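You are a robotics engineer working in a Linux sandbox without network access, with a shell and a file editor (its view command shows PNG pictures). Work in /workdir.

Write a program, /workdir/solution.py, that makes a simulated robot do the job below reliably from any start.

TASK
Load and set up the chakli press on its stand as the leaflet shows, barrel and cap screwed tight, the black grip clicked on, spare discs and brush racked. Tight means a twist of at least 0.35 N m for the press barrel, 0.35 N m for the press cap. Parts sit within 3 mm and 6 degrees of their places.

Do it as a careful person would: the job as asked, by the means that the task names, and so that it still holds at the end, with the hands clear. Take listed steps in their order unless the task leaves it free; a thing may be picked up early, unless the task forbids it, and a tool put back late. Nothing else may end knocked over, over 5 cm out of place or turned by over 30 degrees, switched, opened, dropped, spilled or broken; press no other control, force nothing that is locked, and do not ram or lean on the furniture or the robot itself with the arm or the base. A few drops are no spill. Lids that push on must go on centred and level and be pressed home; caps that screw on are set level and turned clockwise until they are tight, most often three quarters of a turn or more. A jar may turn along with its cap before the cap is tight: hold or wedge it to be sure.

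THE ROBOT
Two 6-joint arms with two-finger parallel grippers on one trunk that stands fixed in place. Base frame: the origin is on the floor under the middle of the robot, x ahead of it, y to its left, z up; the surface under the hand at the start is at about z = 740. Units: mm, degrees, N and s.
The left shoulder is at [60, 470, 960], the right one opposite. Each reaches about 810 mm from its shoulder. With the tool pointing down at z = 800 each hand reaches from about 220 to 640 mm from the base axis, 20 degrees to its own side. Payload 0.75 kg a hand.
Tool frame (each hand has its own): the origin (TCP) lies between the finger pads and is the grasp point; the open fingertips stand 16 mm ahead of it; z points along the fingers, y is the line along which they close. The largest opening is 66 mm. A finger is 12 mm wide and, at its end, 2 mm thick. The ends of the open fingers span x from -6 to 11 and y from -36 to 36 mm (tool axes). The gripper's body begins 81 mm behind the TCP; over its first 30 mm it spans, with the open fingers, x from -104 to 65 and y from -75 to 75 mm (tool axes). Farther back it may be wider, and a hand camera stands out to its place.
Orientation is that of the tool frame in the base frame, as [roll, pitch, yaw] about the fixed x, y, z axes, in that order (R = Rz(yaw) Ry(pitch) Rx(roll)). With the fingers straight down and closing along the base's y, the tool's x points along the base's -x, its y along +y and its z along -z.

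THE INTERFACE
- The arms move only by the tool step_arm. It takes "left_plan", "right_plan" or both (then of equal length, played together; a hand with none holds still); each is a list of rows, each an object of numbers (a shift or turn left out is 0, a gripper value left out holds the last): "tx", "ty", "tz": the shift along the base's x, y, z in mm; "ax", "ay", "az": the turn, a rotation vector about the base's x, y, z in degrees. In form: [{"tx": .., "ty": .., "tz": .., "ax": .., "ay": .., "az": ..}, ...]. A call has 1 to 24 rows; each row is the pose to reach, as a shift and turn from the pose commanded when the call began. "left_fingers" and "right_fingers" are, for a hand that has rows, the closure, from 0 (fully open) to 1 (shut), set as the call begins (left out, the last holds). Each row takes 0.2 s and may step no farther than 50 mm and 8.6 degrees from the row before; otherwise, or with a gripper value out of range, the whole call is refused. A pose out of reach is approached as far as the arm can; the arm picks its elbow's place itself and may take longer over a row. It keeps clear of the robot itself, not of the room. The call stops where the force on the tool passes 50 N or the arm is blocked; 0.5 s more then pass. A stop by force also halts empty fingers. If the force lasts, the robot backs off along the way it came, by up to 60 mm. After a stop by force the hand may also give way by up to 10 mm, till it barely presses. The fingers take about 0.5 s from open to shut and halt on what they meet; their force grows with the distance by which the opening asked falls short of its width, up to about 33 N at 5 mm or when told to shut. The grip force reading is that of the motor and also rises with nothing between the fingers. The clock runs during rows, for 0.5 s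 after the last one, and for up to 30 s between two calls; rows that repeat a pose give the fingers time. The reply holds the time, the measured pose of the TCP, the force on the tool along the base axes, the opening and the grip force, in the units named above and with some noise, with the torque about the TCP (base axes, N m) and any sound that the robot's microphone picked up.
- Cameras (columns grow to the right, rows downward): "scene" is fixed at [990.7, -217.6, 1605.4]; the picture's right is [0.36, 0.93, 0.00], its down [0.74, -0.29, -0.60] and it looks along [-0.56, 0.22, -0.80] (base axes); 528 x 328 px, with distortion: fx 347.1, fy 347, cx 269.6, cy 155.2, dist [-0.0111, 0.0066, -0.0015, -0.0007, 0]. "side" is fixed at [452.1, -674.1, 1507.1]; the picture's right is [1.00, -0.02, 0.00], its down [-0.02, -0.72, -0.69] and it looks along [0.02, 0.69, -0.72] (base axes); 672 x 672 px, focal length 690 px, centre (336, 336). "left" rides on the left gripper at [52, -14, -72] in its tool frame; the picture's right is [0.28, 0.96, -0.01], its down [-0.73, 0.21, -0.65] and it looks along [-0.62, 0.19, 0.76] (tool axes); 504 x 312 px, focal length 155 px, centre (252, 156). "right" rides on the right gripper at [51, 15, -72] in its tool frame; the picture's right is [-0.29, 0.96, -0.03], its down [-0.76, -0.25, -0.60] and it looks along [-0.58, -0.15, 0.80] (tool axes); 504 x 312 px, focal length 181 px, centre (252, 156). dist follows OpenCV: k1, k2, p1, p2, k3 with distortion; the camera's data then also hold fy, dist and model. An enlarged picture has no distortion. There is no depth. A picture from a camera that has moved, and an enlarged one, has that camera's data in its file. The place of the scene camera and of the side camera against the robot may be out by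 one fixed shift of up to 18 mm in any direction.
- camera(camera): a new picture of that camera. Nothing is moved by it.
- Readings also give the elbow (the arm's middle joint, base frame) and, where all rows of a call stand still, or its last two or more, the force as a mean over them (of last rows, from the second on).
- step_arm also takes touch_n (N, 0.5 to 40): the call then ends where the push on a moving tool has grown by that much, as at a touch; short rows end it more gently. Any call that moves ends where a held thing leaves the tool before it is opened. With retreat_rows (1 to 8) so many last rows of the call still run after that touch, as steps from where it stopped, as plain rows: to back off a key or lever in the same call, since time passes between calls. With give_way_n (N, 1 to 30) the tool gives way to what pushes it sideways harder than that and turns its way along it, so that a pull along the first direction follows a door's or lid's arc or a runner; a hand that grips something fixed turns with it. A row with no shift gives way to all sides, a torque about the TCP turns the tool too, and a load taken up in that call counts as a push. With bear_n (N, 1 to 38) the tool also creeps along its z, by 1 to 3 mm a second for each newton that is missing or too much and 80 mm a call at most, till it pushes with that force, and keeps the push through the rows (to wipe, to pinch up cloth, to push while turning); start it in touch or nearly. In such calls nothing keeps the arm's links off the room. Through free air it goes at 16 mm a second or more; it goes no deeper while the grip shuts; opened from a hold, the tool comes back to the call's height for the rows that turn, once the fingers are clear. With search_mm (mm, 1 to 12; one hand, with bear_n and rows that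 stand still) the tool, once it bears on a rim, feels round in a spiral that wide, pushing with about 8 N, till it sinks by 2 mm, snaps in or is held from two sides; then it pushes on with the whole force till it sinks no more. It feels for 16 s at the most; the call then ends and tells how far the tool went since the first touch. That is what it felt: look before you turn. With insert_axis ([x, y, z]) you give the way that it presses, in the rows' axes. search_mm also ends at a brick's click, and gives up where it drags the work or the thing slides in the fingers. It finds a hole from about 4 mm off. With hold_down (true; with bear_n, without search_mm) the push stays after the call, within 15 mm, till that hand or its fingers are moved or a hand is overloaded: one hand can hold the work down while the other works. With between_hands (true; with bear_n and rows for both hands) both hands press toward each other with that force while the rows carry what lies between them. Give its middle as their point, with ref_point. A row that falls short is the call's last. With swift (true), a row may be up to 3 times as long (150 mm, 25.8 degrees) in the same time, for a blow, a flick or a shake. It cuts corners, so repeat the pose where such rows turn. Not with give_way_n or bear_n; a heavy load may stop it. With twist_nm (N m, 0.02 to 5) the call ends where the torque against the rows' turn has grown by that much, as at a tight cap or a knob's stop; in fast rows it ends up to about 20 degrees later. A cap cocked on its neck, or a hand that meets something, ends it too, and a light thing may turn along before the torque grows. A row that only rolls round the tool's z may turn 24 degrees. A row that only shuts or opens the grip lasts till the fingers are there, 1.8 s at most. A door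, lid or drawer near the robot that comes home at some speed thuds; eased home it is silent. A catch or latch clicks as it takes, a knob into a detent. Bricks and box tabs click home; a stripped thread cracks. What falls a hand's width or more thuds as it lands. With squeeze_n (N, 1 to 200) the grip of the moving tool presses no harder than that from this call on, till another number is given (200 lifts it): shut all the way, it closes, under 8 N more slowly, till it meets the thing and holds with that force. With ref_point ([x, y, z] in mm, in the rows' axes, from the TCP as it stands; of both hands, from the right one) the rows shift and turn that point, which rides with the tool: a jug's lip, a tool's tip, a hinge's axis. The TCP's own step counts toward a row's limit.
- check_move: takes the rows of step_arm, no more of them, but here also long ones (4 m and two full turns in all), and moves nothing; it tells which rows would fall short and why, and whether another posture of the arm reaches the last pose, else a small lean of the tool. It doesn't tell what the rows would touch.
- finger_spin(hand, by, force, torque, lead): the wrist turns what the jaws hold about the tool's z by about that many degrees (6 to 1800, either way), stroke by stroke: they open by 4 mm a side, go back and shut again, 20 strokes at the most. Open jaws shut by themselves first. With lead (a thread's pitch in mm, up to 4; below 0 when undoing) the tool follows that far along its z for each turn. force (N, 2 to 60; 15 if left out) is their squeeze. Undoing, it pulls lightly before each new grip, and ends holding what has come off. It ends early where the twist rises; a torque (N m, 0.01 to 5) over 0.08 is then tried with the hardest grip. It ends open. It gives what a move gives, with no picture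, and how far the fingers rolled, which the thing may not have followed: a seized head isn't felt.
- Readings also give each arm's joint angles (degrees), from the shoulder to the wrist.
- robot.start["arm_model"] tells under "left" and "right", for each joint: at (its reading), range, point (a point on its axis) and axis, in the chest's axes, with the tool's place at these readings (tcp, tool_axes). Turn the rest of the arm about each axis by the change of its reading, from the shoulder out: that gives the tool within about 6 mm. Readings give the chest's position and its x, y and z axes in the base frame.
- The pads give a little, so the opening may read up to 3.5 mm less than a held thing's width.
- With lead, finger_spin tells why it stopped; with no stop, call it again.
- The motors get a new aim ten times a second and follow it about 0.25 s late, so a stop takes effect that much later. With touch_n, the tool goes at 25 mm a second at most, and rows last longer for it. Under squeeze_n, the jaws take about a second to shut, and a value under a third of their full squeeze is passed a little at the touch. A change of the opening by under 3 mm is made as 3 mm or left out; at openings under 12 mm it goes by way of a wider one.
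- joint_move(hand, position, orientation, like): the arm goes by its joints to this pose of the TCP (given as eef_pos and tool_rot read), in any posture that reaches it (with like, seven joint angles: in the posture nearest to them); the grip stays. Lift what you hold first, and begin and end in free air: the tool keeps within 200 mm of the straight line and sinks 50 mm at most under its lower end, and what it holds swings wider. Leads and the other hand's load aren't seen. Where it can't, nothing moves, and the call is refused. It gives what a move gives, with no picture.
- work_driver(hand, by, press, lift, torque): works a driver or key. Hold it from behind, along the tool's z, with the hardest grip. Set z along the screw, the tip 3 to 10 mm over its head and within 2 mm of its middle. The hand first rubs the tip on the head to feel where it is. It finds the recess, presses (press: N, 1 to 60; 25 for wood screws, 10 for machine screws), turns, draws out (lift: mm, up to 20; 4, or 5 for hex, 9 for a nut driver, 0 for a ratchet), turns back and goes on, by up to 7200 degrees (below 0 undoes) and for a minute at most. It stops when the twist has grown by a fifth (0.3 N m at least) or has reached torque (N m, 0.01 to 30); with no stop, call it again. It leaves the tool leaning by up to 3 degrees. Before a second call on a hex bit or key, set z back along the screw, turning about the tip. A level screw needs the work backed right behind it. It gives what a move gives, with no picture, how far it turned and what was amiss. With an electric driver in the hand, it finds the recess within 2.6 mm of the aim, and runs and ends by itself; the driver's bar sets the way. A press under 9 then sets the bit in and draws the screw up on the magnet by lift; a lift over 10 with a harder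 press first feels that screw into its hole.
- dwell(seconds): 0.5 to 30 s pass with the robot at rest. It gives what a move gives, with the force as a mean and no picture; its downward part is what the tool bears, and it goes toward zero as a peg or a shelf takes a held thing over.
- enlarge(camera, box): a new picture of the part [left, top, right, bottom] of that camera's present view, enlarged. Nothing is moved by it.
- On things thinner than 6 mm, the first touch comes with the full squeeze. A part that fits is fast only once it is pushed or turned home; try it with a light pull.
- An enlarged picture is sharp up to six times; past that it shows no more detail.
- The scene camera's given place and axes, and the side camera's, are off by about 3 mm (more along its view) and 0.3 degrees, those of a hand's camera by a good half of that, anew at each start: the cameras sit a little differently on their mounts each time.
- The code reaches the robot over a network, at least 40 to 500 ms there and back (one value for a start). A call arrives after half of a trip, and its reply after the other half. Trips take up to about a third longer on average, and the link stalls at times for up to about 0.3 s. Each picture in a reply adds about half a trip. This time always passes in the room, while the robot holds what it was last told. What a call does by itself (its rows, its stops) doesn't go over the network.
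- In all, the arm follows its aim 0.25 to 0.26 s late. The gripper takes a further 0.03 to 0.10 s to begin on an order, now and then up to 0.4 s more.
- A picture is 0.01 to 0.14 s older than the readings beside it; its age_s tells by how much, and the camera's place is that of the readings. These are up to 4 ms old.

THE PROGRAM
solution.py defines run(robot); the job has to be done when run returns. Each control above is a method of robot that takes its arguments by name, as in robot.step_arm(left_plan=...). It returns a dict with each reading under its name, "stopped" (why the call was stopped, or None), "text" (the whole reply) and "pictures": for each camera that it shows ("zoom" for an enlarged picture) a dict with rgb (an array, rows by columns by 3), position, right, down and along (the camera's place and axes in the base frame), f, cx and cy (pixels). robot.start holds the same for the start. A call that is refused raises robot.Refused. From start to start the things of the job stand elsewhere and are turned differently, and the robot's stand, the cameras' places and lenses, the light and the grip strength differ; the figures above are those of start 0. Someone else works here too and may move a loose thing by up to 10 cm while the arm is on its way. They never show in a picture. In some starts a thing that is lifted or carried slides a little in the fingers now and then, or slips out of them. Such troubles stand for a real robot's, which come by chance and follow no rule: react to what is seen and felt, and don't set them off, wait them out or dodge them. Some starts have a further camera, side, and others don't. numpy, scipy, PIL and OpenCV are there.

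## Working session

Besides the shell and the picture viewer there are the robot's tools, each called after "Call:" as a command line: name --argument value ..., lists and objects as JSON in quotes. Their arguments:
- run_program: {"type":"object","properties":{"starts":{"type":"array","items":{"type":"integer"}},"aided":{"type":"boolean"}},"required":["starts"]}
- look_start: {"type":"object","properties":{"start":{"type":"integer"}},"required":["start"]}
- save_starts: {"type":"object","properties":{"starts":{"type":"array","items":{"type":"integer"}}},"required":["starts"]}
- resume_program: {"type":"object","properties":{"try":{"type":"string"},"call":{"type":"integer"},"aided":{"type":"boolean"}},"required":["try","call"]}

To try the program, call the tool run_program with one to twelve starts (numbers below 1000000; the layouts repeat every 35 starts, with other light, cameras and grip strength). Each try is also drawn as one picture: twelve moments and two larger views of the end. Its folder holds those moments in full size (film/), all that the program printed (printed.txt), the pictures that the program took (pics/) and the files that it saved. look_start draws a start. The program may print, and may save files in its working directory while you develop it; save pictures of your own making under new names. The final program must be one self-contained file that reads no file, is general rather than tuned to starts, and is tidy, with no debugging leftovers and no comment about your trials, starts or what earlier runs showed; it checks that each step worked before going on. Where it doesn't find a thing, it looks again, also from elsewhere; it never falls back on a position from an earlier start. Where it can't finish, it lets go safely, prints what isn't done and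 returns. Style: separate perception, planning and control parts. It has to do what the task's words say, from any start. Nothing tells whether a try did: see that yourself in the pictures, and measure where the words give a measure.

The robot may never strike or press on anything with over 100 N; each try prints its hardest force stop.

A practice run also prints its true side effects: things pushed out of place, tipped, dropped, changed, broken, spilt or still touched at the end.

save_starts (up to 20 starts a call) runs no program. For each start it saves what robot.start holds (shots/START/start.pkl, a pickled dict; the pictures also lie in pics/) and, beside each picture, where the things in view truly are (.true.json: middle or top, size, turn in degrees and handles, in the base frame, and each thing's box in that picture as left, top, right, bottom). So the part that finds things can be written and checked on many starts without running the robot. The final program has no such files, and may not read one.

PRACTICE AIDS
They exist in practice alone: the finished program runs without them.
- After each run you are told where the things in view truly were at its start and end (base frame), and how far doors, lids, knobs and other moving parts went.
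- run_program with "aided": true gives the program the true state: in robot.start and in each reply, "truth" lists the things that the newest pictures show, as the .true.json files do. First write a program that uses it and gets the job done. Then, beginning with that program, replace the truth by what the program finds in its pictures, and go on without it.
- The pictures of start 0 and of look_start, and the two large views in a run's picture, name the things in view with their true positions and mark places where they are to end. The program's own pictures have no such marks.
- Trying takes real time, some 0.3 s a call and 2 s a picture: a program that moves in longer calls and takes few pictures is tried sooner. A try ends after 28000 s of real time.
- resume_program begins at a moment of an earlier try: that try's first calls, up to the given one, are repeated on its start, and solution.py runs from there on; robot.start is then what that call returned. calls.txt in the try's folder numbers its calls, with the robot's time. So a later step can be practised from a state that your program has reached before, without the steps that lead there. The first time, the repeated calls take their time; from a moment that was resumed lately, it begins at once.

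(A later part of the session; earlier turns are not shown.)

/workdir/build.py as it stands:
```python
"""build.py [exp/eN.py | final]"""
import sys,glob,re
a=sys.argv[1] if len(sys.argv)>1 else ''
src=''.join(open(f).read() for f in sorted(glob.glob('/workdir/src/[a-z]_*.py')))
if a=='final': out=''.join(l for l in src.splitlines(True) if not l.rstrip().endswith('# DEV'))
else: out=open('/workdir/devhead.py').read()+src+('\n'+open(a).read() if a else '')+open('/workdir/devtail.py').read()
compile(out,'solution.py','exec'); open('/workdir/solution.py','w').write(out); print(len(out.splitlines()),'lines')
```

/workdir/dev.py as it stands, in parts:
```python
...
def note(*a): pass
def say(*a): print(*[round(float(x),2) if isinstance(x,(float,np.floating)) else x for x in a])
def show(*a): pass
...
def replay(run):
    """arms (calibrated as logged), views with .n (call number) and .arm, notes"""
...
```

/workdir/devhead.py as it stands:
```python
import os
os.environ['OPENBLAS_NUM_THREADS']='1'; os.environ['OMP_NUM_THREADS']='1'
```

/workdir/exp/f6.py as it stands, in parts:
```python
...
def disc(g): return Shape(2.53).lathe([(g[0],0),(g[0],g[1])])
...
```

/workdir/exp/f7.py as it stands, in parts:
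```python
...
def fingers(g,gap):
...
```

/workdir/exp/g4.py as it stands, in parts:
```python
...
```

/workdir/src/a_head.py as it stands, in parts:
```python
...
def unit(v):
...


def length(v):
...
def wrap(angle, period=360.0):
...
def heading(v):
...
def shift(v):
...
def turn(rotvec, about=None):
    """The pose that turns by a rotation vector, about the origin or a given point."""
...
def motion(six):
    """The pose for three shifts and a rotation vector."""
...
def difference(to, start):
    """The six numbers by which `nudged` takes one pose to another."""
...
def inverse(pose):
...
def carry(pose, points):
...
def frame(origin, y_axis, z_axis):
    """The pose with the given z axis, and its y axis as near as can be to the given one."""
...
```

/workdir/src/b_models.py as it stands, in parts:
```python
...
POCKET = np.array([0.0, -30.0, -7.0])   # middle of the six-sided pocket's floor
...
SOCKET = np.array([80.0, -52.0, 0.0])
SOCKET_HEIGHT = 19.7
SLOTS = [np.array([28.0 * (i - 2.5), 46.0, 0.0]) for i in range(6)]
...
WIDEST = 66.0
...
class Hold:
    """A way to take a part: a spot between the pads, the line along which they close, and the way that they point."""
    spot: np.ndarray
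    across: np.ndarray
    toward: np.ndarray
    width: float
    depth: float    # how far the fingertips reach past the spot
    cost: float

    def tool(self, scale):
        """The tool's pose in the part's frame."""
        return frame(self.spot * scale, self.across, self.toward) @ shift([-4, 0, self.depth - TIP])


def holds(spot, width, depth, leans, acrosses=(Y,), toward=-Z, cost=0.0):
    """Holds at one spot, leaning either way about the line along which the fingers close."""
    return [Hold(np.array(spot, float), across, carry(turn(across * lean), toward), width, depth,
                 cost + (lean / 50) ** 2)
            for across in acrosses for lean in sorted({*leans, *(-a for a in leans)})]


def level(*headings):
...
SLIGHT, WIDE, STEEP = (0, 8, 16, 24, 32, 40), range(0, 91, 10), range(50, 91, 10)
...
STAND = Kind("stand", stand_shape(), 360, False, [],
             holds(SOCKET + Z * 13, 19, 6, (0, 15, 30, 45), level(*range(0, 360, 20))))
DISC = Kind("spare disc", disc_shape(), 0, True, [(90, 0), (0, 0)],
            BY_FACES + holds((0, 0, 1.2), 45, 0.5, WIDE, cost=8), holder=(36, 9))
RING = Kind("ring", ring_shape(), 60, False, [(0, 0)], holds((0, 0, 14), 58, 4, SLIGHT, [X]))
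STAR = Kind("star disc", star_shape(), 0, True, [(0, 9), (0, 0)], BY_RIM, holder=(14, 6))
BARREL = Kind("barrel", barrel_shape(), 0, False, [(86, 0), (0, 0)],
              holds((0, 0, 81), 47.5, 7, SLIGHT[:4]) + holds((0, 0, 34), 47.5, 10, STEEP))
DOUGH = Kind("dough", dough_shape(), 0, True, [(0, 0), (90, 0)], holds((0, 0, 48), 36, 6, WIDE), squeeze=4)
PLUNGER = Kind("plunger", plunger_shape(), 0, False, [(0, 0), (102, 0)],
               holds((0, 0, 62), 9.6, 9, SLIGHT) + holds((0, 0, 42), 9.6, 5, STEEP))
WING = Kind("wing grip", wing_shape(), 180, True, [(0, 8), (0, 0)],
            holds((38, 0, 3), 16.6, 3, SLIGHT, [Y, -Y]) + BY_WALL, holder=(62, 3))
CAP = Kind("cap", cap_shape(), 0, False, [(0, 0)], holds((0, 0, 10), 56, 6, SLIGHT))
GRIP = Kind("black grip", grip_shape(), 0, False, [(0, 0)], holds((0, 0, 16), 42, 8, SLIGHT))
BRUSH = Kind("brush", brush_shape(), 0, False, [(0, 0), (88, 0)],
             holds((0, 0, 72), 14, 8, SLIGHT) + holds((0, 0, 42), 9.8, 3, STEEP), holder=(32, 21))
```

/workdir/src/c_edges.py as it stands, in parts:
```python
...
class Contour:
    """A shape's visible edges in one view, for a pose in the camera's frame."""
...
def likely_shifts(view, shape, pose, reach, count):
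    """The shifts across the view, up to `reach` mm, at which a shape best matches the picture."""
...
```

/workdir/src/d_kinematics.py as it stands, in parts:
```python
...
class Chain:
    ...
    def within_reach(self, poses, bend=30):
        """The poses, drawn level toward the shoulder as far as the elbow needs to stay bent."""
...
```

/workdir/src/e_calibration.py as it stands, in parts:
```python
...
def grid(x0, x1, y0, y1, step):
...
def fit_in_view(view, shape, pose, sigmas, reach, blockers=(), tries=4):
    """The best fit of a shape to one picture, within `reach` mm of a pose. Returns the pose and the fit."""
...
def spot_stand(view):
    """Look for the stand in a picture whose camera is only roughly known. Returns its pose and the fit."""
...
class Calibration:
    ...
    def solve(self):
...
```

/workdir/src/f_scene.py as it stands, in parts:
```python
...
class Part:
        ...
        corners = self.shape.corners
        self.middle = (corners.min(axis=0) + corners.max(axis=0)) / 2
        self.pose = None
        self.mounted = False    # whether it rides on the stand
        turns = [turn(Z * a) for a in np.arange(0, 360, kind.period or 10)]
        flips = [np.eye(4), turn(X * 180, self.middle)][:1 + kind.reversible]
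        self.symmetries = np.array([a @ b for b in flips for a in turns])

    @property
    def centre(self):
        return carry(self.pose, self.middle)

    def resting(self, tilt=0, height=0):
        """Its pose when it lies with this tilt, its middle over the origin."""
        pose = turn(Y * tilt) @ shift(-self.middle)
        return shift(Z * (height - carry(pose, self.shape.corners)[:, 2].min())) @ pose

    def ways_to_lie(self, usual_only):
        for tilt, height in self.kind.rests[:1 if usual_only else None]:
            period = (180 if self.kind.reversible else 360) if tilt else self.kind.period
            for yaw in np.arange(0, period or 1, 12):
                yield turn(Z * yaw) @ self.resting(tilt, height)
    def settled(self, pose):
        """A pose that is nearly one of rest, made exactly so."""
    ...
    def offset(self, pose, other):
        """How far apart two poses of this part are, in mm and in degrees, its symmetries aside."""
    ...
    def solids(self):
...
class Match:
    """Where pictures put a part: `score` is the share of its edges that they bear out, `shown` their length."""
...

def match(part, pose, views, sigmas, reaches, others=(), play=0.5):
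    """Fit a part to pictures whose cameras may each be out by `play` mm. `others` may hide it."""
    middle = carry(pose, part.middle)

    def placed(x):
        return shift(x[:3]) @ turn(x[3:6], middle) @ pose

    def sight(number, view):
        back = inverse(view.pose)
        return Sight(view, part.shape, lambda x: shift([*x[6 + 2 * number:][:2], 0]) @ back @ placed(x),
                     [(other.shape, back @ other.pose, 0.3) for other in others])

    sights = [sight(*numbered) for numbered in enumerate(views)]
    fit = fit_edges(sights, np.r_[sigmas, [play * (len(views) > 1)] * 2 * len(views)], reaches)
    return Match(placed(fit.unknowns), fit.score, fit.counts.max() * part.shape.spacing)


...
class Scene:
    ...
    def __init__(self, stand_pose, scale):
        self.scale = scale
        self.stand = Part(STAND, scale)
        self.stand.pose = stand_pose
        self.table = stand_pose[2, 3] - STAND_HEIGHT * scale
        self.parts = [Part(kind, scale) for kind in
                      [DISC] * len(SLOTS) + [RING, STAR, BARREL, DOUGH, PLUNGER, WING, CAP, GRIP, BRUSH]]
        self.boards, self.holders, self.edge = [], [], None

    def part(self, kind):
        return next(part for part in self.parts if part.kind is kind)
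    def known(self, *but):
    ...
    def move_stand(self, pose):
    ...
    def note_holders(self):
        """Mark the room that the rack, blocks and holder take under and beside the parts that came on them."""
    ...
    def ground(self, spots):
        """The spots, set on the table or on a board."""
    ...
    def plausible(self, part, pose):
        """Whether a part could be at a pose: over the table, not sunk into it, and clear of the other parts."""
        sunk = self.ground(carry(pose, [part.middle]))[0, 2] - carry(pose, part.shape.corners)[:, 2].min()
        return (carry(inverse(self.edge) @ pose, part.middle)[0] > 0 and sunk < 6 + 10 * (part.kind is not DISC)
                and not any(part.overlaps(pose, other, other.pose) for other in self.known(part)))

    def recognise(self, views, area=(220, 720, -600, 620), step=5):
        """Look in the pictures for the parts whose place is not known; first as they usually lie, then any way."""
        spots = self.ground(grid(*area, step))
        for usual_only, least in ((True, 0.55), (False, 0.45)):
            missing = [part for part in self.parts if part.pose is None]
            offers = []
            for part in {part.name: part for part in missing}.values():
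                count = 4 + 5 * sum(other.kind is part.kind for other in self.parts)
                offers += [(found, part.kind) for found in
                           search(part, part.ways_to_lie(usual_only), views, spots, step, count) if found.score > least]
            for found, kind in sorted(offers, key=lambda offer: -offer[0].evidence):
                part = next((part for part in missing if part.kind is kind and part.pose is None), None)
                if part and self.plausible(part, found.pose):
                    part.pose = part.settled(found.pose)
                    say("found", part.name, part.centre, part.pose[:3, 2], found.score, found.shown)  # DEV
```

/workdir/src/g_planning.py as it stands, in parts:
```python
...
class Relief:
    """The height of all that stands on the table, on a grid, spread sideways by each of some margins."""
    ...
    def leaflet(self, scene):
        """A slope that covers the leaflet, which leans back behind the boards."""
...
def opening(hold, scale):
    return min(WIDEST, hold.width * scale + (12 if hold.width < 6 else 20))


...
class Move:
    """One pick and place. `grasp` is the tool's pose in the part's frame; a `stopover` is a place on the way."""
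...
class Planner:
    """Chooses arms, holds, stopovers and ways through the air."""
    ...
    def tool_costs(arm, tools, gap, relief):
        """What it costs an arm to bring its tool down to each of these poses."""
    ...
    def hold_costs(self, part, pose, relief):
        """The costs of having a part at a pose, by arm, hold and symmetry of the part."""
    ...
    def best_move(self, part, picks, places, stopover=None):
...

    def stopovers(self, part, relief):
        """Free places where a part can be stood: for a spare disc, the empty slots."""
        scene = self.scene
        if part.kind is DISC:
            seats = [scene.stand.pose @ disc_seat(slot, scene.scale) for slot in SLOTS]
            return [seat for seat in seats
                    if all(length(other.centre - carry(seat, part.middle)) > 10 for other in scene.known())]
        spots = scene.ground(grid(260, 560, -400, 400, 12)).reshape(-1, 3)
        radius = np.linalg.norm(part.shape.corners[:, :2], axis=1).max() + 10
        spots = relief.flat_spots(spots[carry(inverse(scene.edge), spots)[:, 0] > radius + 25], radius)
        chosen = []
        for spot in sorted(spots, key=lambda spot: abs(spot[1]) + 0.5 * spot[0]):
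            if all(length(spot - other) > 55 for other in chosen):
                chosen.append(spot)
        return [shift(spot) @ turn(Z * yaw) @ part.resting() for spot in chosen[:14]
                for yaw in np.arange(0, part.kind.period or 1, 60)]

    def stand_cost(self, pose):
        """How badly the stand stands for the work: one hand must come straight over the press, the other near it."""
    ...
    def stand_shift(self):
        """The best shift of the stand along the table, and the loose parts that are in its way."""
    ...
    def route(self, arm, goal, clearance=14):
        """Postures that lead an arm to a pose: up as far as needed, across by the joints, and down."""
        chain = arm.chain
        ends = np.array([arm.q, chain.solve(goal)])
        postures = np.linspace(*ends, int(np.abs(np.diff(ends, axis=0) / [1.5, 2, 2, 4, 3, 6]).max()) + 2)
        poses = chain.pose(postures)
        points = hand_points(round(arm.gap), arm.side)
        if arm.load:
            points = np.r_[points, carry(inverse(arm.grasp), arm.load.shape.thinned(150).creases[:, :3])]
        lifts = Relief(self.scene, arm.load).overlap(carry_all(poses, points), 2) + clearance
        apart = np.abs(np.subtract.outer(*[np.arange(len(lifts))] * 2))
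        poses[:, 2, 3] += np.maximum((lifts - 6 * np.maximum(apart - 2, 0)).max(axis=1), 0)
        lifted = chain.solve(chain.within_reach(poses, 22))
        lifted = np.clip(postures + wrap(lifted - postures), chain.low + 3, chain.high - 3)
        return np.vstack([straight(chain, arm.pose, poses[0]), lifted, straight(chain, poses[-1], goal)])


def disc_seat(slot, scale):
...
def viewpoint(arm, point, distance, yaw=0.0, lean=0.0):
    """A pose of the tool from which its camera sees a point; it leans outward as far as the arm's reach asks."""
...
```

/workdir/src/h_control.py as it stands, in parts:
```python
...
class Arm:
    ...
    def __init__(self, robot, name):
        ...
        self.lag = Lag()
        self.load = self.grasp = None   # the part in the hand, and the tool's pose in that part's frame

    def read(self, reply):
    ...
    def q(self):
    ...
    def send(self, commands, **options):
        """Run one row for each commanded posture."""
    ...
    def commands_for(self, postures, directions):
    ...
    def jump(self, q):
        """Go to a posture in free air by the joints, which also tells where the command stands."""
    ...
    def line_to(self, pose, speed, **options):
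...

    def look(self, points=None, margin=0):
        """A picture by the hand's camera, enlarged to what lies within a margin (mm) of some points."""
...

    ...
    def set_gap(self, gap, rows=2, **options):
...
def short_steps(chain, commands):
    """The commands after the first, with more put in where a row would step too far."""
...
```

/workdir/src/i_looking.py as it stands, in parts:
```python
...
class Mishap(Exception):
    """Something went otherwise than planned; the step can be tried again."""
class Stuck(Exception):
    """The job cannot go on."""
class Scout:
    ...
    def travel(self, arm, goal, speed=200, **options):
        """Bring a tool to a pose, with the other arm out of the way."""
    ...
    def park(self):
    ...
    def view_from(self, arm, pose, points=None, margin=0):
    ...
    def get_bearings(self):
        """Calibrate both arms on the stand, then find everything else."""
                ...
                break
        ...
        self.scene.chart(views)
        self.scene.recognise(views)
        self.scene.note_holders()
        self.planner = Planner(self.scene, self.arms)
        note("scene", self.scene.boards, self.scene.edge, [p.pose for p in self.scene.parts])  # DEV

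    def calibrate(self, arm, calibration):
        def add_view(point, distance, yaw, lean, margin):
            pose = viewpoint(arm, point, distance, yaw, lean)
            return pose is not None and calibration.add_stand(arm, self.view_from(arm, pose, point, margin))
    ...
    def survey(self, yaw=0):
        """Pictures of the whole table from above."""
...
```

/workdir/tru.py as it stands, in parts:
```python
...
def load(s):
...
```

View /workdir/v/a.jpg

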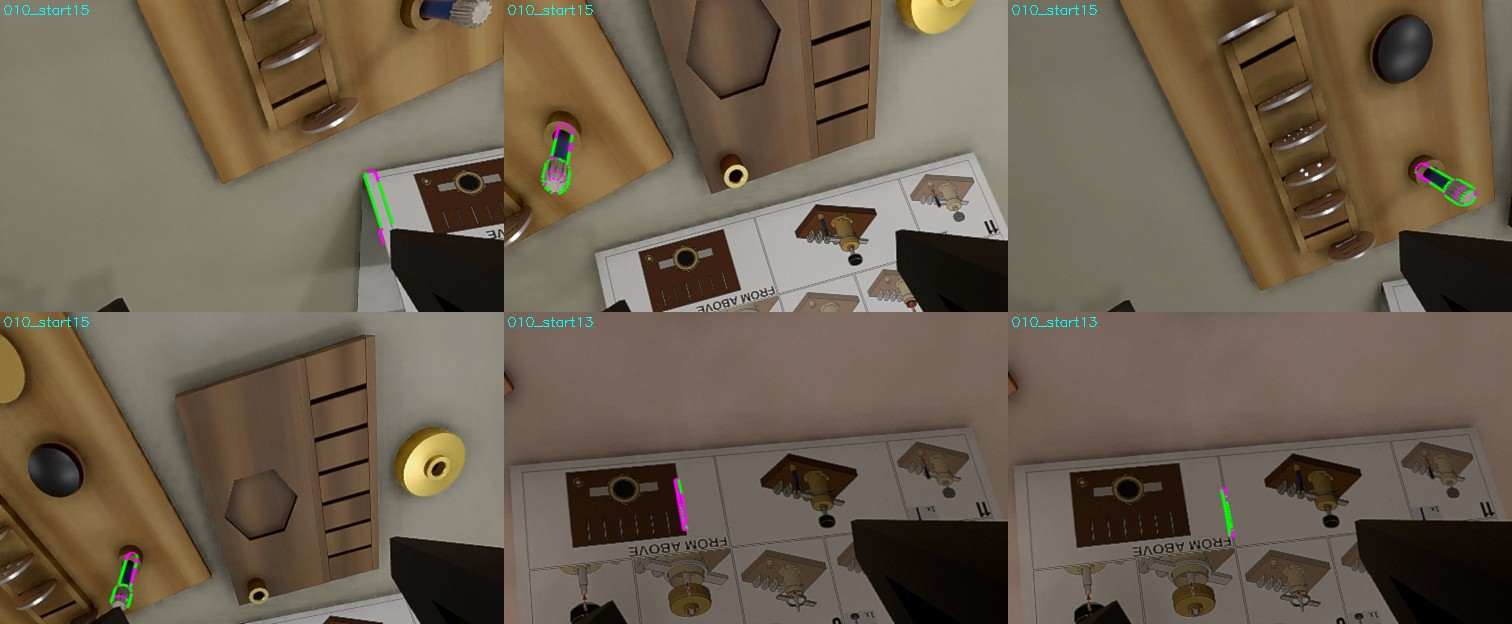

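```bash
cd /workdir && python - <<'E'
p='src/f_scene.py'; s=open(p).read()
s=s.replace('''def match(part, pose, views, sigmas, reaches, others=(), play=0.5):
    """Fit a part to pictures whose cameras may each be out by `play` mm. `others` may hide it."""''','''def match(part, pose, views, sigmas, reaches, others=(), play=0.5, axes=np.eye(3)):
    """Fit a part to pictures whose cameras may each be out by `play` mm; `others` may hide it.

    `sigmas` tell how far it may be shifted along, and turned about, the axes.
    """''')
s=s.replace("return shift(x[:3]) @ turn(x[3:6], middle) @ pose","return shift(axes @ x[:3]) @ turn(axes @ x[3:6], middle) @ pose")
s=s.replace("fit.counts.max() * part.shape.spacing","fit.counts.sum() * part.shape.spacing")
s=s.replace('''        self.boards, self.holders, self.edge = [], [], None
''','''        self.boards, self.holders, self.edge = [], [], None
        self.mirages = []       # (kind, place) of finds that a closer look did not bear out
''')
s=s.replace('''        sunk = self.ground(carry(pose, [part.middle]))[0, 2] - carry(pose, part.shape.corners)[:, 2].min()
        return (carry(inverse(self.edge) @ pose, part.middle)[0] > 0 and sunk < 6 + 10 * (part.kind is not DISC)
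''','''        centre = carry(pose, part.middle)
        sunk = self.ground(centre[None])[0, 2] - carry(pose, part.shape.corners)[:, 2].min()
        return (carry(inverse(self.edge), centre)[0] > 0 and sunk < 6 + 10 * (part.kind is not DISC)
                and not any(kind is part.kind and length(place - centre) < 10 for kind, place in self.mirages)
''')
s=s.replace('''        """Look in the pictures for the parts whose place is not known; first as they usually lie, then any way."""
        spots = self.ground(grid(*area, step))
''','''        """Look in the pictures for the missing parts, first as they usually lie. Returns the doubtful finds."""
        spots = self.ground(grid(*area, step))
        doubtful = []
''')
s=s.replace('''found.score, found.shown)  # DEV
''','''found.score, found.evidence)  # DEV
                    doubtful += [part] * int(found.evidence < 9)
        return doubtful

    def neighbours(self, part, *but):
        return [other for other in self.known(part, *but) if length(other.centre - part.centre) < 170]

    def refine(self, part, views, reach=0):
        """Fit a part to close pictures, near where it is thought to be."""
        shifts = [np.zeros(3)] + (likely_shifts(views[-1], part.shape, part.pose, reach, 2) if reach else [])
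        found = max((match(part, shift(s) @ part.pose, views, [3, 3, 2.5, 3, 3, 6], [4, 2.5, 1.5, 1],
                           self.neighbours(part)) for s in shifts), key=lambda found: found.evidence)
        show(part.name, [Contour(views[-1], part.shape, inverse(views[-1].pose) @ found.pose)], f"{found.score:.2f}")  # DEV
        say("  see", part.name, found.score, int(found.shown), carry(found.pose - part.pose, part.middle), difference(found.pose, part.pose)[3:])  # DEV
        return found
''')
s=s.replace('''    @property
    def evidence(self):''','''    @property
    def good(self):
        return self.score > 0.42 and self.shown > 40

    @property
    def evidence(self):''')
open(p,'w').write(s)

p='src/i_looking.py'; s=open(p).read()
s=s.replace('''        self.scene.recognise(views)
        self.scene.note_holders()
        self.planner = Planner(self.scene, self.arms)
''','''        self.planner = Planner(self.scene, self.arms)
        note("survey", None)  # DEV
        if not self.recognise(views):
            self.find_missing()
        self.scene.note_holders()
''')
s+='''
    def views_of(self, point, distance, stations, margin):
        """Pictures of a point from several (yaw, lean), by the arm that is handier."""
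        arm = min(self.arms, key=lambda arm: length(point - arm.chain.shoulder) - 120 * (arm is self.active))
        poses = [viewpoint(arm, point, distance, *station) for station in stations]
        return [self.view_from(arm, pose, point, margin) for pose in poses if pose is not None]

    def recognise(self, views, **area):
        """Find missing parts in pictures, with a closer look at doubtful finds. Tells whether none is missing now."""
        scene = self.scene
        scene.mirages = []
        for _ in range(4):
            known_mirages = len(scene.mirages)
            for part in sorted(scene.recognise(views, **area), key=lambda part: part.centre[1]):
                close = self.views_of(part.centre, 220, [(0, 0), (70, 25)], 60)
                found = scene.refine(part, close, 8) if close else Match(part.pose)
                if found.good and self.scene.plausible(part, found.pose):
                    part.pose = part.settled(found.pose)
                else:
                    scene.mirages.append((part.kind, part.centre))
                    part.pose = None
            if len(scene.mirages) == known_mirages:
                break
        return all(part.pose is not None for part in scene.parts)

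    def find_missing(self, near=None):
        """Search for the parts whose place is not known: round a point first, then all over the table."""
        if near is not None:
            x, y = near[:2]
            views = [view for step in ((-70, 0), (0, 70), (70, 0), (0, -70)) for view in
                     self.views_of(np.array([x + step[0], y + step[1], self.scene.table + 20]), 330, [(0, 0)], 130)]
            if self.recognise(views, area=(x - 160, x + 160, y - 160, y + 160)):
                return
        for yaw in (40, -40):
            if self.recognise(self.survey(yaw)):
                return
        raise Stuck("not found: " + ", ".join(part.name for part in self.scene.parts if part.pose is None))

    def refind(self, part, near=None):
        near = part.centre if near is None else near
        part.pose, part.mounted = None, False
        self.find_missing(near)

    def see_stand(self, view, reach=0, hidden_by=()):
        """Bring the stand's pose up to date from a picture. Tells whether it showed there."""
        scene = self.scene
        blockers = [(part.shape, part.pose) for part in {*scene.neighbours(scene.stand), *hidden_by}]
        spread = max(2, reach)
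        pose, fit = fit_in_view(view, scene.stand.shape, scene.stand.pose, [spread, spread, 1.5, 0, 0, spread / 2],
                                reach, blockers)
        show("stand", [Contour(view, scene.stand.shape, inverse(view.pose) @ pose, [(s, inverse(view.pose) @ p, .8) for s, p in blockers])], f"{fit.score:.2f}")  # DEV
        say("  see stand", fit.score, fit.counts, fit.unknowns[[0, 1, 2, 5]])  # DEV
        if fit.score < 0.5 or fit.counts[0] < 50:
            return False
        scene.move_stand(pose)
        return True

    def refind_stand(self):
        scene = self.scene
        for station in ((0, 0), (70, 10), (-70, 10)):
            for view in self.views_of(scene.stand.pose[:3, 3], 380, [station], 190):
                if self.see_stand(view, 25):
                    return
                pose, fit = spot_stand(view)
                if fit.score > 0.6:
                    scene.move_stand(shift([*pose[:2, 3], scene.stand.pose[2, 3]]) @ turn(Z * heading(pose[:, 0])))
                    if self.see_stand(view, 25):
                        return
        raise Stuck("the stand was not found")
'''
open(p,'w').write(s)

p='src/g_planning.py'; s=open(p).read()
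s=s.replace('''        apart = np.abs(np.subtract.outer''','''        if not arm.load:
            from_ends = np.linalg.norm(poses[:, None, :2, 3] - poses[[0, -1], :2, 3], axis=-1).min(axis=1)
            lifts = np.maximum(lifts, self.scene.table + np.minimum(60 + 2 * from_ends, 135) - poses[:, 2, 3])
        apart = np.abs(np.subtract.outer''')
s=s.replace('''    def stopovers(self''','''    def best_seat(self, arm, goal, gap):
        """Of the like poses of a held part at its goal, the one that suits the hand as it holds the part."""
        seats = goal @ arm.load.symmetries
        tools = seats @ arm.grasp
        costs = np.minimum(self.tool_costs(arm, tools, gap, Relief(self.scene, arm.load)),
                           self.tool_costs(arm, shift(Z * 4) @ tools, gap, Relief(self.scene, arm.load)) + 4)
        costs += np.abs(arm.chain.solve(tools) - arm.q).max(axis=-1) / 300
        return seats[costs.argmin()] if np.isfinite(costs.min()) else None

    def stopovers(self''')
s+='''

def backed_off(arm, tool, distance):
    """A pose of the tool drawn back from another, between straight up and straight back."""
    return arm.chain.within_reach(shift(unit(0.5 * Z - tool[:3, 2]) * distance) @ tool, 24)
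'''
open(p,'w').write(s)
E
cat > src/j_skills.py <<'E'


# ============================================================================ control: handling

class Hands(Scout):
    """The skills: take, carry, put in, let go, screw, click on."""

    def take(self, part, move):
        """Close the fingers on a part. Tells whether it did, or found the part elsewhere and needs a new plan."""
        arm, scene = move.arm, self.scene
        gap = opening(move.hold, part.scale)
        planned = part.pose
        if abs(arm.gap - gap) > 3:
            arm.set_gap(gap, squeeze_n=200)
        self.travel(arm, backed_off(arm, part.pose @ move.grasp, 80))
        views = []
        for distance in (35, None):
            views.append(arm.look(np.vstack(part.solids()), 12))
            if not self.see(part, views):
                self.refind_stand() if part is scene.stand else self.refind(part)
                return False
            if (np.array(part.offset(part.pose, planned)) > 8).any():
                return False
            if distance:
                arm.line_to(backed_off(arm, part.pose @ move.grasp, distance), 80)
        tool = part.pose @ move.grasp
        self.close_in(arm, tool, move.hold.depth + 9, (gap - move.hold.width * part.scale) / 2)
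        slide = inverse(tool) @ arm.pose
        arm.set_gap(0, rows=4, squeeze_n=part.kind.squeeze)
        say("  closed", part.name, "gap", arm.gap, "of", move.hold.width * part.scale, difference(slide, np.eye(4)))  # DEV
        arm.load = part
        arm.grasp = move.grasp @ motion(difference(slide, np.eye(4)) * [1, 0, 1, 0, 1, 0])
        if not -5 < arm.gap - move.hold.width * part.scale < 3:
            raise Mishap(f"the fingers did not close on the {part.name}")
        return True

    def see(self, part, views):
        if part is self.scene.stand:
            return self.see_stand(views[-1], 8)
        found = self.scene.refine(part, views[-1:], 8)
        if found.good and len(views) > 1 and part.offset(found.pose, part.pose)[0] < 3:
            found = self.scene.refine(part, views)
        if found.good:
            part.pose = part.settled(found.pose)
        return found.good

    def close_in(self, arm, tool, above, play):
        """Bring the open fingers down round a part."""
        for _ in range(3):
            self.settle(arm, shift(Z * above) @ tool, min(2.5, 0.5 * play))
            arm.line_to(tool, 20)
            if length((arm.pose - tool)[:3, 3]) > 1.5:
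                arm.line_to(tool, 10)
            if length((arm.pose - tool)[:3, 3]) < 3:
                return
        raise Mishap("the fingers did not get round the part")

    @staticmethod
    def settle(arm, tool, tolerance, tries=4):
        """Come down to a pose in free air, again if the joints stick too far beside it."""
        for attempt in range(tries):
            if attempt:
                arm.line_to(shift(Z * 5) @ tool, 30, rest=0)
            arm.line_to(tool, 15 if attempt else 40)
            say("   settle", difference(arm.pose, tool))  # DEV
            if length((arm.pose - tool)[:2, 3]) < tolerance:
                break

    def check_load(self, arm):
        """See how the part sits in the fingers."""
        part = arm.load
        part.pose = arm.pose @ inverse(arm.grasp)
        view = arm.look(np.vstack(part.solids()), 6)
        found = match(part, part.pose, [view], [2, 0.5, 2, 1.5, 4, 1.5], [4, 2.5, 1.5, 1, 0.7], axes=arm.pose[:3, :3])
        show("held", [Contour(view, part.shape, inverse(view.pose) @ found.pose)], f"{found.score:.2f}")  # DEV
        say("  held", part.name, found.score, int(found.shown), arm.gap, carry(found.pose - part.pose, part.middle) @ arm.pose[:3, :3], difference(found.pose, part.pose)[3:] @ arm.pose[:3, :3])  # DEV
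        if not found.good:
            raise Mishap(f"the {part.name} is not in the fingers as it was taken")
        part.pose, arm.grasp = found.pose, inverse(found.pose) @ arm.pose

    def bring_over(self, arm, goal, height):
        """Carry the held part to above a pose. Returns the like pose that it is to take."""
        seat = self.planner.best_seat(arm, goal, min(WIDEST, arm.gap + 12))
        if seat is None:
            raise Mishap(f"the {arm.load.name} cannot be put in as it is held")
        if self.travel(arm, arm.chain.within_reach(shift(Z * height) @ seat @ arm.grasp, 20), 120)["stopped"]:
            raise Mishap(f"the {arm.load.name} was lost on the way")
        self.check_load(arm)
        return seat

    def put_in(self, arm, seat, entry, slack):
        """Lower the held part onto its seat, through a rim `entry` mm higher; it may stay `slack` mm short."""
        tool = seat @ arm.grasp
        for attempt in range(10):
            self.settle(arm, shift(Z * (entry + 4)) @ tool, 1.0, 2)
            arm.line_to(shift(Z * (entry - 4)) @ tool, 12, learn=False)
            say("   rim", difference(arm.pose, shift(Z * entry) @ tool)[:3] @ self.scene.stand.pose[:3, :3], difference(arm.pose, tool)[3:])  # DEV
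            arm.line_to(shift(Z * max(entry - 10, -2)) @ tool, 15, learn=False)
            say("   rim2", difference(arm.pose, shift(Z * entry) @ tool)[:3] @ self.scene.stand.pose[:3, :3], difference(arm.pose, tool)[3:])  # DEV
            if (arm.pose - tool)[2, 3] < max(entry - 2.5, slack):
                arm.line_to(shift(-Z * 2) @ tool, 30, push=-Z * 1.5)
                say("   down", difference(arm.pose, tool)[:3] @ self.scene.stand.pose[:3, :3], difference(arm.pose, tool)[3:])  # DEV
                if (arm.pose - tool)[2, 3] < slack:
                    return
        raise Mishap(f"the {arm.load.name} did not go in")

    def let_go(self, arm):
        """Open the fingers and draw the hand back to where it sees the part."""
        part, tool = arm.load, arm.pose
        part.pose = tool @ inverse(arm.grasp)
        arm.relax()
        arm.set_gap(arm.gap + (12 if arm.gap < 6 else 20), rows=3)
        arm.load = None
        arm.line_to(arm.chain.within_reach(shift(Z * 25) @ tool, 20), 40)
        self.travel(arm, backed_off(arm, tool, 85), 100)

    def drag_stand(self, move):
        stand = self.scene.stand
        goal = shift(move) @ stand.pose
        for _ in range(3):
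            relief = Relief(self.scene, stand)
            plan = self.planner.best_move(stand, *(self.planner.hold_costs(stand, pose, relief)
                                                   for pose in (stand.pose, goal)))
            say("drag", move, plan.cost)  # DEV
            if np.isfinite(plan.cost) and self.take(stand, plan):
                break
        else:
            raise Mishap("the stand could not be taken")
        arm = plan.arm
        tool = aim = shift((goal - stand.pose)[:3, 3]) @ arm.pose
        for _ in range(5):
            arm.line_to(aim, 50, learn=False)
            say("  dragged", difference(arm.pose, tool), arm.gap)  # DEV
            short = (tool - arm.pose)[:3, 3] * [1, 1, 0]
            if length(short) < 5:
                break
            aim = shift(short * min(0.8, 20 / length(short))) @ aim
        before = stand.pose
        self.let_go(arm)
        after, stand.pose = stand.pose, before
        self.scene.move_stand(shift([*after[:2, 3], before[2, 3]]) @ turn(Z * heading(after[:, 0])))
        self.refind_stand()
        say("  stand now", difference(stand.pose, goal))  # DEV
E
python - <<'E'
p='/workdir/src/h_control.py'; s=open(p).read()
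s=s.replace('''    def look(self''','''    def relax(self):
        """Bring the command to where the arm is, so that it pushes on nothing."""
        self.direction = np.zeros(6)
        self.send(short_steps(self.chain, [self.command, self.commands_for(self.q, self.direction)]))

    def look(self''')
open(p,'w').write(s)
E
cat > src/z_job.py <<'E'


# ============================================================================ the job

@dataclass
class Step:
    """One picture of the leaflet. Heights count from the seat, which is the part's pose in the stand's frame."""
    part: Part
    seat: np.ndarray
    entry: float        # where it meets the rim of what takes it
    drop: float = 0.0   # where it is let go, if the fingers cannot follow it down
    slack: float = 2.0  # how far short it may stay before it is screwed or pressed home


def leaflet_steps(scene):
    scale = scene.scale

    def on_press(kind, height, entry, drop=0.0, slack=2.0):
        seat = shift(np.r_[POCKET[:2], height] * scale)
        return Step(scene.part(kind), seat, entry * scale, drop * scale, slack)

    discs = sorted((part for part in scene.parts if part.kind is DISC), key=lambda disc: disc.centre[0])
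    scene.parts[:len(discs)] = discs
    return [*(Step(disc, disc_seat(slot, scale), 16 * scale, slack=6) for disc, slot in zip(discs, SLOTS)),
            on_press(RING, -7, 7),
            on_press(STAR, -1.4, 12.2, drop=14.5),
            on_press(BARREL, 1, 9.8, slack=7),
            on_press(DOUGH, 1, 88, drop=47),
            on_press(PLUNGER, 59.4, 29.6, drop=2),
            on_press(WING, 70.3, 18),
            on_press(CAP, 76, 55, slack=8),
            on_press(GRIP, 133, 14, slack=14),
            Step(scene.part(BRUSH), shift(SOCKET * scale), SOCKET_HEIGHT * scale, slack=6)]


class Job(Hands):
    def relocate(self, part, move, place):
        if self.take(part, move):
            self.put_in(move.arm, self.bring_over(move.arm, place, 15), 0, 4)
            self.let_go(move.arm)

    def arrange_stand(self):
        for _ in range(5):
            move, blockers = self.planner.stand_shift()
            say("stand shift", move, [b.name for b in blockers], self.planner.stand_cost(self.scene.stand.pose), self.planner.stand_cost(shift(move) @ self.scene.stand.pose))  # DEV
            if not move.any():
                return
            self.drag_stand(move)

    def mount(self, step):
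        part, scene = step.part, self.scene
        for _ in range(6):
            move = self.planner.move(part, shift(Z * step.drop) @ scene.stand.pose @ step.seat)
            say("STEP", part.name, move.cost, move.arm.name, move.hold.spot, move.hold.toward, move.stopover is not None and move.stopover[:3, 3], move.arm.chain.solve(part.pose @ move.grasp).round())  # DEV
            if not np.isfinite(move.cost):
                raise Stuck(f"the {part.name} cannot be reached")
            if move.stopover is not None:
                self.relocate(part, move, move.stopover)
            elif self.take(part, move):
                break
        arm = move.arm
        seat = self.bring_over(arm, shift(Z * step.drop) @ scene.stand.pose @ step.seat, step.entry - step.drop + 18)
        seat = inverse(scene.stand.pose) @ seat
        self.see_stand(arm.look(np.vstack(scene.stand.solids())), 0, [part])
        seat = scene.stand.pose @ seat
        if step.drop:
            self.settle(arm, shift(Z * max(step.entry - step.drop + 4, 4)) @ seat @ arm.grasp, 1.0)
            self.settle(arm, seat @ arm.grasp, 1.0 if part.kind is STAR else 9)
        else:
            self.put_in(arm, seat, step.entry, step.slack)
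        self.let_go(arm)
        part.pose, part.mounted = shift(-Z * step.drop) @ seat, True
        scene.refine(part, [arm.look(np.vstack(part.solids()), 12)], 8)


def run(robot):
    job = Job(robot)
    job.get_bearings()
    steps = leaflet_steps(job.scene)
    job.arrange_stand()
    for step in steps:
        job.mount(step)
    job.park()
E
python build.py
```

```text
1995 lines
```

Call:
run_program --starts '[33]' --aided true

```text
start 33: the program ran to its end; ended at 486 s after 269 calls; force stops 0; side effects: none; picture: runs/011_start33/film.png
truly, at the start (base frame, mm): press stand middle [377.0, 43.0, 761.0], turned -4.0 degrees; steel press disc middle [384.0, -268.0, 773.0], turned 95.0 degrees; steel press disc middle [414.0, -265.0, 773.0], turned 95.0 degrees; steel press disc middle [444.0, -262.0, 773.0], turned 95.0 degrees; steel press disc middle [474.0, -260.0, 773.0], turned 95.0 degrees; steel press disc middle [504.0, -257.0, 773.0], turned 95.0 degrees; steel press disc middle [534.0, -254.0, 773.0], turned 95.0 degrees; six sided press ring middle [544.0, 175.0, 760.0], turned 4.0 degrees; brass star disc middle [333.0, -175.0, 760.0], turned -81.0 degrees; dough roll middle [278.0, 199.0, 767.0], turned -64.0 degrees; press plunger middle [540.0, 261.0, 795.0], turned 124.0 degrees; steel wing grip middle [362.0, 322.0, 762.0], turned 72.0 degrees; blue disc brush middle [494.0, -176.0, 793.0], turned -129.0 degrees; press barrel middle [588.0, 404.0, 773.0], turned 78.0 degrees; press cap middle [451.0, 236.0, 765.0], turned 81.0 degrees; black palm grip middle [415.0, -193.0, 764.0], turned -125.0 degrees
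truly, at the end (base frame, mm): press stand middle [360.0, 10.0, 761.0], turned -15.0 degrees; steel press disc middle [304.0, 74.0, 773.0], turned 75.0 degrees; steel press disc middle [332.0, 67.0, 773.0], turned 75.0 degrees; steel press disc middle [358.0, 57.0, 773.0], turned 75.0 degrees; steel press disc middle [386.0, 52.0, 773.0], turned 75.0 degrees; steel press disc middle [413.0, 45.0, 773.0], turned 75.0 degrees; steel press disc middle [441.0, 37.0, 773.0], turned 75.0 degrees; six sided press ring middle [476.0, 88.0, 747.0], turned -43.0 degrees; brass star disc middle [333.0, -175.0, 760.0], turned -81.0 degrees; dough roll middle [278.0, 199.0, 767.0], turned -64.0 degrees; press plunger middle [540.0, 261.0, 795.0], turned 124.0 degrees; steel wing grip middle [362.0, 322.0, 762.0], turned 72.0 degrees; blue disc brush middle [493.0, -176.0, 793.0], turned -129.0 degrees; press barrel middle [588.0, 404.0, 773.0], turned 78.0 degrees; press cap middle [451.0, 236.0, 765.0], turned 81.0 degrees; black palm grip middle [414.0, -193.0, 764.0], turned -125.0 degrees
CRASH tion.py", line 1932, in mount
    seat = self.bring_over(arm, shift(Z * step.drop) @ scene.stand.pose @ step.seat, step.entry - step.drop + 18)
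  File "solution.py", line 1814, in bring_over
    raise Mishap(f"the {arm.load.name} was lost on the way")
<run_path>.Mishap: the ring was lost on the way
```

```bash
cd /workdir && cat > lg <<'E'
#!/bin/bash
# lg RUN [from-call [to-call]] : compact log
awk -v a=${2:-0} -v b=${3:-99999} '{n=substr($1,2)+0; if($1~/^\[/)keep=(n>=a&&n<=b); if(keep)print}' /workdir/runs/$1/log.txt | sed -E 's/^\[([0-9]+) [0-9]+s cpu[0-9]+\]/\1/; s/\[ +/[/g; s/ +\]/]/g; s/([0-9]\.[0-9])[0-9]([] ])/\1\2/2g' | tr -s ' '
E
chmod +x lg; ./lg 011_start33 82 175 | grep -v found; echo ...; ./lg 011_start33 176 | grep -E "rim|down|STEP|STOP|SOUND|closed|ring" | cut -c1-150; tail -1 runs/011_start33/log.txt
```

```text
87 see spare disc 0.67 422 [-0.0 -0.7 0.7] [0.0 -0.6 -0.1]
91 see spare disc 0.68 422 [0.3 -0.3 0.] [0.0 -0.7 0.1]
95 see spare disc 0.67 420 [-0.1 0.0 -0.1] [0.0 -0.6 -0.1]
99 see spare disc 0.69 422 [0.1 0.0 0.3] [0.0 -0.5 -0.2]
103 see spare disc 0.67 422 [-0.2 0.0 -0.2] [0.0 -0.4 0.0]
107 see spare disc 0.71 422 [-0.2 -0.1 -0.5] [0.0 -0.4 -0.0]
111 see brush 0.62 492 [-0.2 0.2 0.5] [0.1 -0.2 0.0]
117 see dough 0.79 655 [-0.0 0.6 0.0] [0.1 -0.3 0.]
117 stand shift [-30. -50. -0.] [] 10.55 0.75
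117 drag [-30. -50. -0.] 0.46
122 see stand 0.9 [295] [0.13 -0.0 -0.2 0.0]
124 see stand 0.87 [257] [0.1 0.0 0.1 -0.0]
125 settle [-0.86 -1.0 0.2 -0.0 0.0 -0.0]
128 closed stand gap 18.9 of 19.12 [-0.2 0.0 -1.2 -0.0 -0.0 0.0]
129 dragged [-0.63 0.2 -0.4 0.4 0.2 -0.8] 18.6
135 see stand 0.9 [502] [12.75 13.8 0.5 -9.8]
135 stand now [13.3 15.68 0.5 0. 0. -10.8]
135 stand shift [0. 0. 0.] [] 2.84 2.84
135 STEP spare disc 0.89 right [13. 0. 1.2] [-1. 0. 0.] False [-38. 27. 107. 11. 51. 51.]
138 see spare disc 0.82 184 [-0.1 0.4 -0.1] [-0. 0.0 -0.0]
140 see spare disc 0.86 162 [0.0 -0.3 0.4] [-0.0 0.0 0.1]
140 see spare disc 0.85 346 [0.0 -0.1 0.3] [0. -0.0 0.0]
141 settle [0.71 1.0 1.0 0.2 -0.1 -0.1]
143 closed spare disc gap 1.2 of 2.42 [-0.1 -0.4 -1.0 0.0 -0.1 0.1]
145 held spare disc 0.8 92 1.2 [-0.07 0.0 -0.2] [-0.0 0. 0.0]
146 see stand 0.94 [258] [-0.4 -0.2 -1.1 -0.0]
147 settle [0.52 -0.1 0.8 -0.0 -0.0 0.2]
148 rim [-0.35 -0.2 -3.0] [0.2 -0.1 -0.1]
149 rim2 [0.28 0.0 -10.2] [-0.2 -0. -0.0]
150 down [0.41 0.8 2.5] [0.2 -0.1 0.0]
155 see spare disc 0.82 134 [0.5 1.4 2.0] [0.0 0.0 0.1]
155 STEP spare disc 1.87 right [13. 0. 1.2] [-1. 0. 0.] False [-31. 28. 105. -0. 47. 65.]
157 see spare disc 0.84 186 [-0.3 -0.2 0.3] [-0.0 0.1 0.0]
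159 see spare disc 0.88 160 [0.1 -0.0 0.3] [0. -0. 0.0]
159 see spare disc 0.88 346 [0.0 -0.0 0.2] [-0. 0.0 0.0]
160 settle [1.15 0.7 0.9 0.0 -0. 0.1]
163 closed spare disc gap 1.2 of 2.42 [-0.5 -1.7 -0.8 0.3 -0.1 -0.0]
165 held spare disc 0.8 94 1.2 [0.05 0.0 -0.3] [-0.1 -0. 0.0]
166 see stand 0.95 [238] [0. 0.1 0.2 -0.0]
167 settle [-1.52 -2.3 -1.1 -0.4 0.2 0.0]
169 settle [-0.77 -1.8 -1.1 -0.1 0.0 -0.1]
170 rim [0.04 -0.9 -4.7] [-0.3 0.0 -0.1]
171 rim2 [0.36 -0.2 -9.9] [-0.0 -0.0 0.0]
172 down [0.51 0.9 2.5] [0.3 -0.3 -0.0]
...
177 STEP spare disc 1.85 right [13. 0. 1.2] [-1. 0. 0.] False [-29. 32. 98. -0. 51. 66.]
184 closed spare disc gap 1.2 of 2.42 [-0.5 -0.6 -0.3 0.3 -0.1 -0.3]
189 rim [0.64 0.3 -2.7] [0.2 0.1 -0.1]
190 rim2 [0.26 -0.6 -10.5] [0.1 0.2 -0.3]
191 down [0.78 0.4 2.9] [0.3 -0.0 -0.1]
196 STEP spare disc 1.94 right [13. 0. 1.2] [-1. 0. 0.] False [-28. 36. 90. 0. 54. 68.]
204 closed spare disc gap 1.2 of 2.42 [0.9 0.3 0.9 -0.1 0.0 0.1]
211 rim [0.19 0.0 -4.1] [-0.0 0.0 0.1]
212 rim2 [-0.04 0.1 -9.7] [0.0 0.0 0.2]
213 down [0.33 -0.5 2.5] [0.3 -0.1 -0.1]
218 STEP spare disc 2.06 right [13. 0. 1.2] [-1. 0. 0.] False [-27. 40. 81. 0. 59. 69.]
225 closed spare disc gap 1.2 of 2.42 [0.0 -0.2 -1.2 0.2 -0.1 -0.0]
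232 rim [-0.24 -1.0 -5.4] [-0.2 0.2 -0.0]
233 rim2 [0.02 -0.8 -10.5] [-0.0 0.1 -0.1]
234 down [0.15 0.8 2.5] [0.5 -0.1 -0.1]
239 STEP spare disc 1.63 right [13. 0. 1.2] [-1. 0. 0.] False [-25. 45. 71. 0. 64. 70.]
246 closed spare disc gap 1.2 of 2.42 [0.5 -0.2 -0.3 -0.1 0.1 -0.1]
251 rim [0.07 0.5 -2.9] [0.2 -0. -0.1]
252 rim2 [-0.13 -0.2 -11.3] [-0.0 0.1 -0.1]
253 down [0.55 0.0 3.1] [0.3 -0.0 -0.2]
258 STEP ring 0.5 left [0. 0. 14.] [0. -0.14 -0.9] False [34. 53. 60. -8. 64. 71.]
262 see ring 0.84 730 [0.0 0.1 -0.3] [0.2 -0.4 0.2]
264 see ring 0.81 745 [-0.0 -0.0 -0.3] [0.1 -0.4 0.0]
264 see ring 0.83 1475 [-0. -0.0 -0.2] [0.1 -0.4 0.0]
268 closed ring gap 57.7 of 58.37 [-0.1 -0.4 -0.4 0. -0.0 0.2]
269 STOPPED step_arm stopped in row 12 (left hand): the held thing left the tool; the commanded pose is now the measured one
 seat = self.bring_over(arm, shift(Z * step.drop) @ scene.stand.pose @ step.seat, step.entry - step.drop + 18)
 File "solution.py", line 1814, in bring_over
<run_path>.Mishap: the ring was lost on the way
[269 486s cpu33] END mem 205
```

```bash
cd /workdir && python - <<'E'
p='src/b_models.py'; s=open(p).read()
s=s.replace('''    cost: float

    def tool''','''    cost: float
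    inside: bool    # whether the fingers spread inside a hollow

    def tool''')
s=s.replace("toward=-Z, cost=0.0):","toward=-Z, cost=0.0, inside=False):").replace("cost + (lean / 50) ** 2)","cost + (lean / 50) ** 2, inside)")
s=s.replace('''             holds(SOCKET + Z * 13, 19, 6, (0, 15, 30, 45), level(*range(0, 360, 20))))''','''             holds([*POCKET[:2], 0], 56, 4.5, SLIGHT, level(*range(30, 360, 60)), inside=True))''')
open(p,'w').write(s)
p='src/g_planning.py'; s=open(p).read()
s=s.replace("(12 if hold.width < 6 else 20))","(-16 if hold.inside else 12 if hold.width < 6 else 20))").replace("Z * 6.5","Z * 9")
open(p,'w').write(s)
p='src/j_skills.py'; s=open(p).read()
s=s.replace("9, (gap - move.hold.width * part.scale) / 2)","9, abs(gap - move.hold.width * part.scale) / 2)")
s=s.replace("arm.set_gap(0, rows=4, squeeze_n=part.kind.squeeze)","arm.set_gap(move.hold.inside * (move.hold.width * part.scale + 3), rows=4, squeeze_n=part.kind.squeeze)")
s=s.replace("arm.set_gap(arm.gap + (12 if arm.gap < 6 else 20), rows=3)","arm.set_gap(opening(arm.hold, part.scale), rows=3)")
s=s.replace("        arm.load = part\n","        arm.load, arm.hold = part, move.hold\n")
s=s.replace("min(WIDEST, arm.gap + 12))","opening(arm.hold, arm.load.scale))")
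s=s.replace('''    def drag_stand''','''    def recover(self, arm):
        """After a mishap: put down what the hand still holds, and find out where that part is now."""
        part = arm.load
        if part is None:
            return
        self.let_go(arm)
        last_seen = part.centre
        self.travel(arm, arm.chain.within_reach(shift(Z * 60) @ arm.pose))
        arm.jump(arm.q)
        self.refind(part, last_seen)

    def drag_stand''')
open(p,'w').write(s)
p='src/z_job.py'; s=open(p).read()
s=s.replace("16 * scale, slack=6)","13.5 * scale)")
open(p,'w').write(s)
p='src/h_control.py'; s=open(p).read()
s=s.replace("        self.load = self.grasp = None   # the part in the hand, and the tool's pose in that part's frame\n","        self.load = self.hold = None    # the part in the hand, and how it was taken\n        self.grasp = None               # the tool's pose in that part's frame\n")
open(p,'w').write(s)
E
cat > exp/e7.py <<'E'
def screw_test(job,part):
    hold=[h for h in part.kind.holds if h.toward[2]<-.999][0]
    arm=min(job.arms,key=lambda a:length(part.centre-a.chain.shoulder))
    for stroke in range(5):
        G=part.symmetries@hold.tool(part.scale); q=arm.chain.solve(part.pose@G); i=np.abs(q[:,5]-140).argmin()
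        say('stroke',q[i])
        if not job.take(part,Move(0,arm,hold,G[i])): continue
        T=part.pose@G[i]; tight=False; a=0; axis=part.centre
        while a<280:
            a+=3 if tight else 20
            goal=turn(-Z*a,axis)@T; goal[2,3]=arm.pose[2,3]
            r=arm.line_to(goal,40,push=-Z*(15 if tight else 8),twist_nm=0.25)
            say('turn',a,round(wrap(heading(T[:,0])-heading(arm.pose[:,0])-a)+a,1),arm.torque,arm.force,(arm.pose-job.scene.stand.pose)[2,3],(arm.pose-goal)[:2,3],arm.gap)
            if r['stopped'] or abs(arm.torque[2])>.2: tight+=1
            if abs(arm.torque[2])>.6 or tight>14: break
        if part.kind is not None: job.check_load(arm)
        job.let_go(arm); job.see_stand(arm.look(np.vstack(job.scene.stand.solids())),8); job.see(part,[arm.look(np.vstack(part.solids()),12)]); say('in stand',(inverse(job.scene.stand.pose)@part.pose)[:3,3]/part.scale)
        if abs(tight)>3: return
def run(robot):
    job=Job(robot); job.get_bearings(); steps=leaflet_steps(job.scene)
    g=job.scene.part(GRIP); note('grip'); job.views_of(g.centre,170,[(0,40),(180,60),(180,75),(90,50)],35)
    job.arrange_stand()
    for step in steps[6:]:
        for _ in range(3):
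            try: job.mount(step); break
            except Mishap as m: say('MISHAP',m); job.recover(job.active)
        if step.part.kind in (BARREL,CAP): screw_test(job,step.part)
    job.park()
E
python build.py exp/e7.py
```

```text
2037 lines
```

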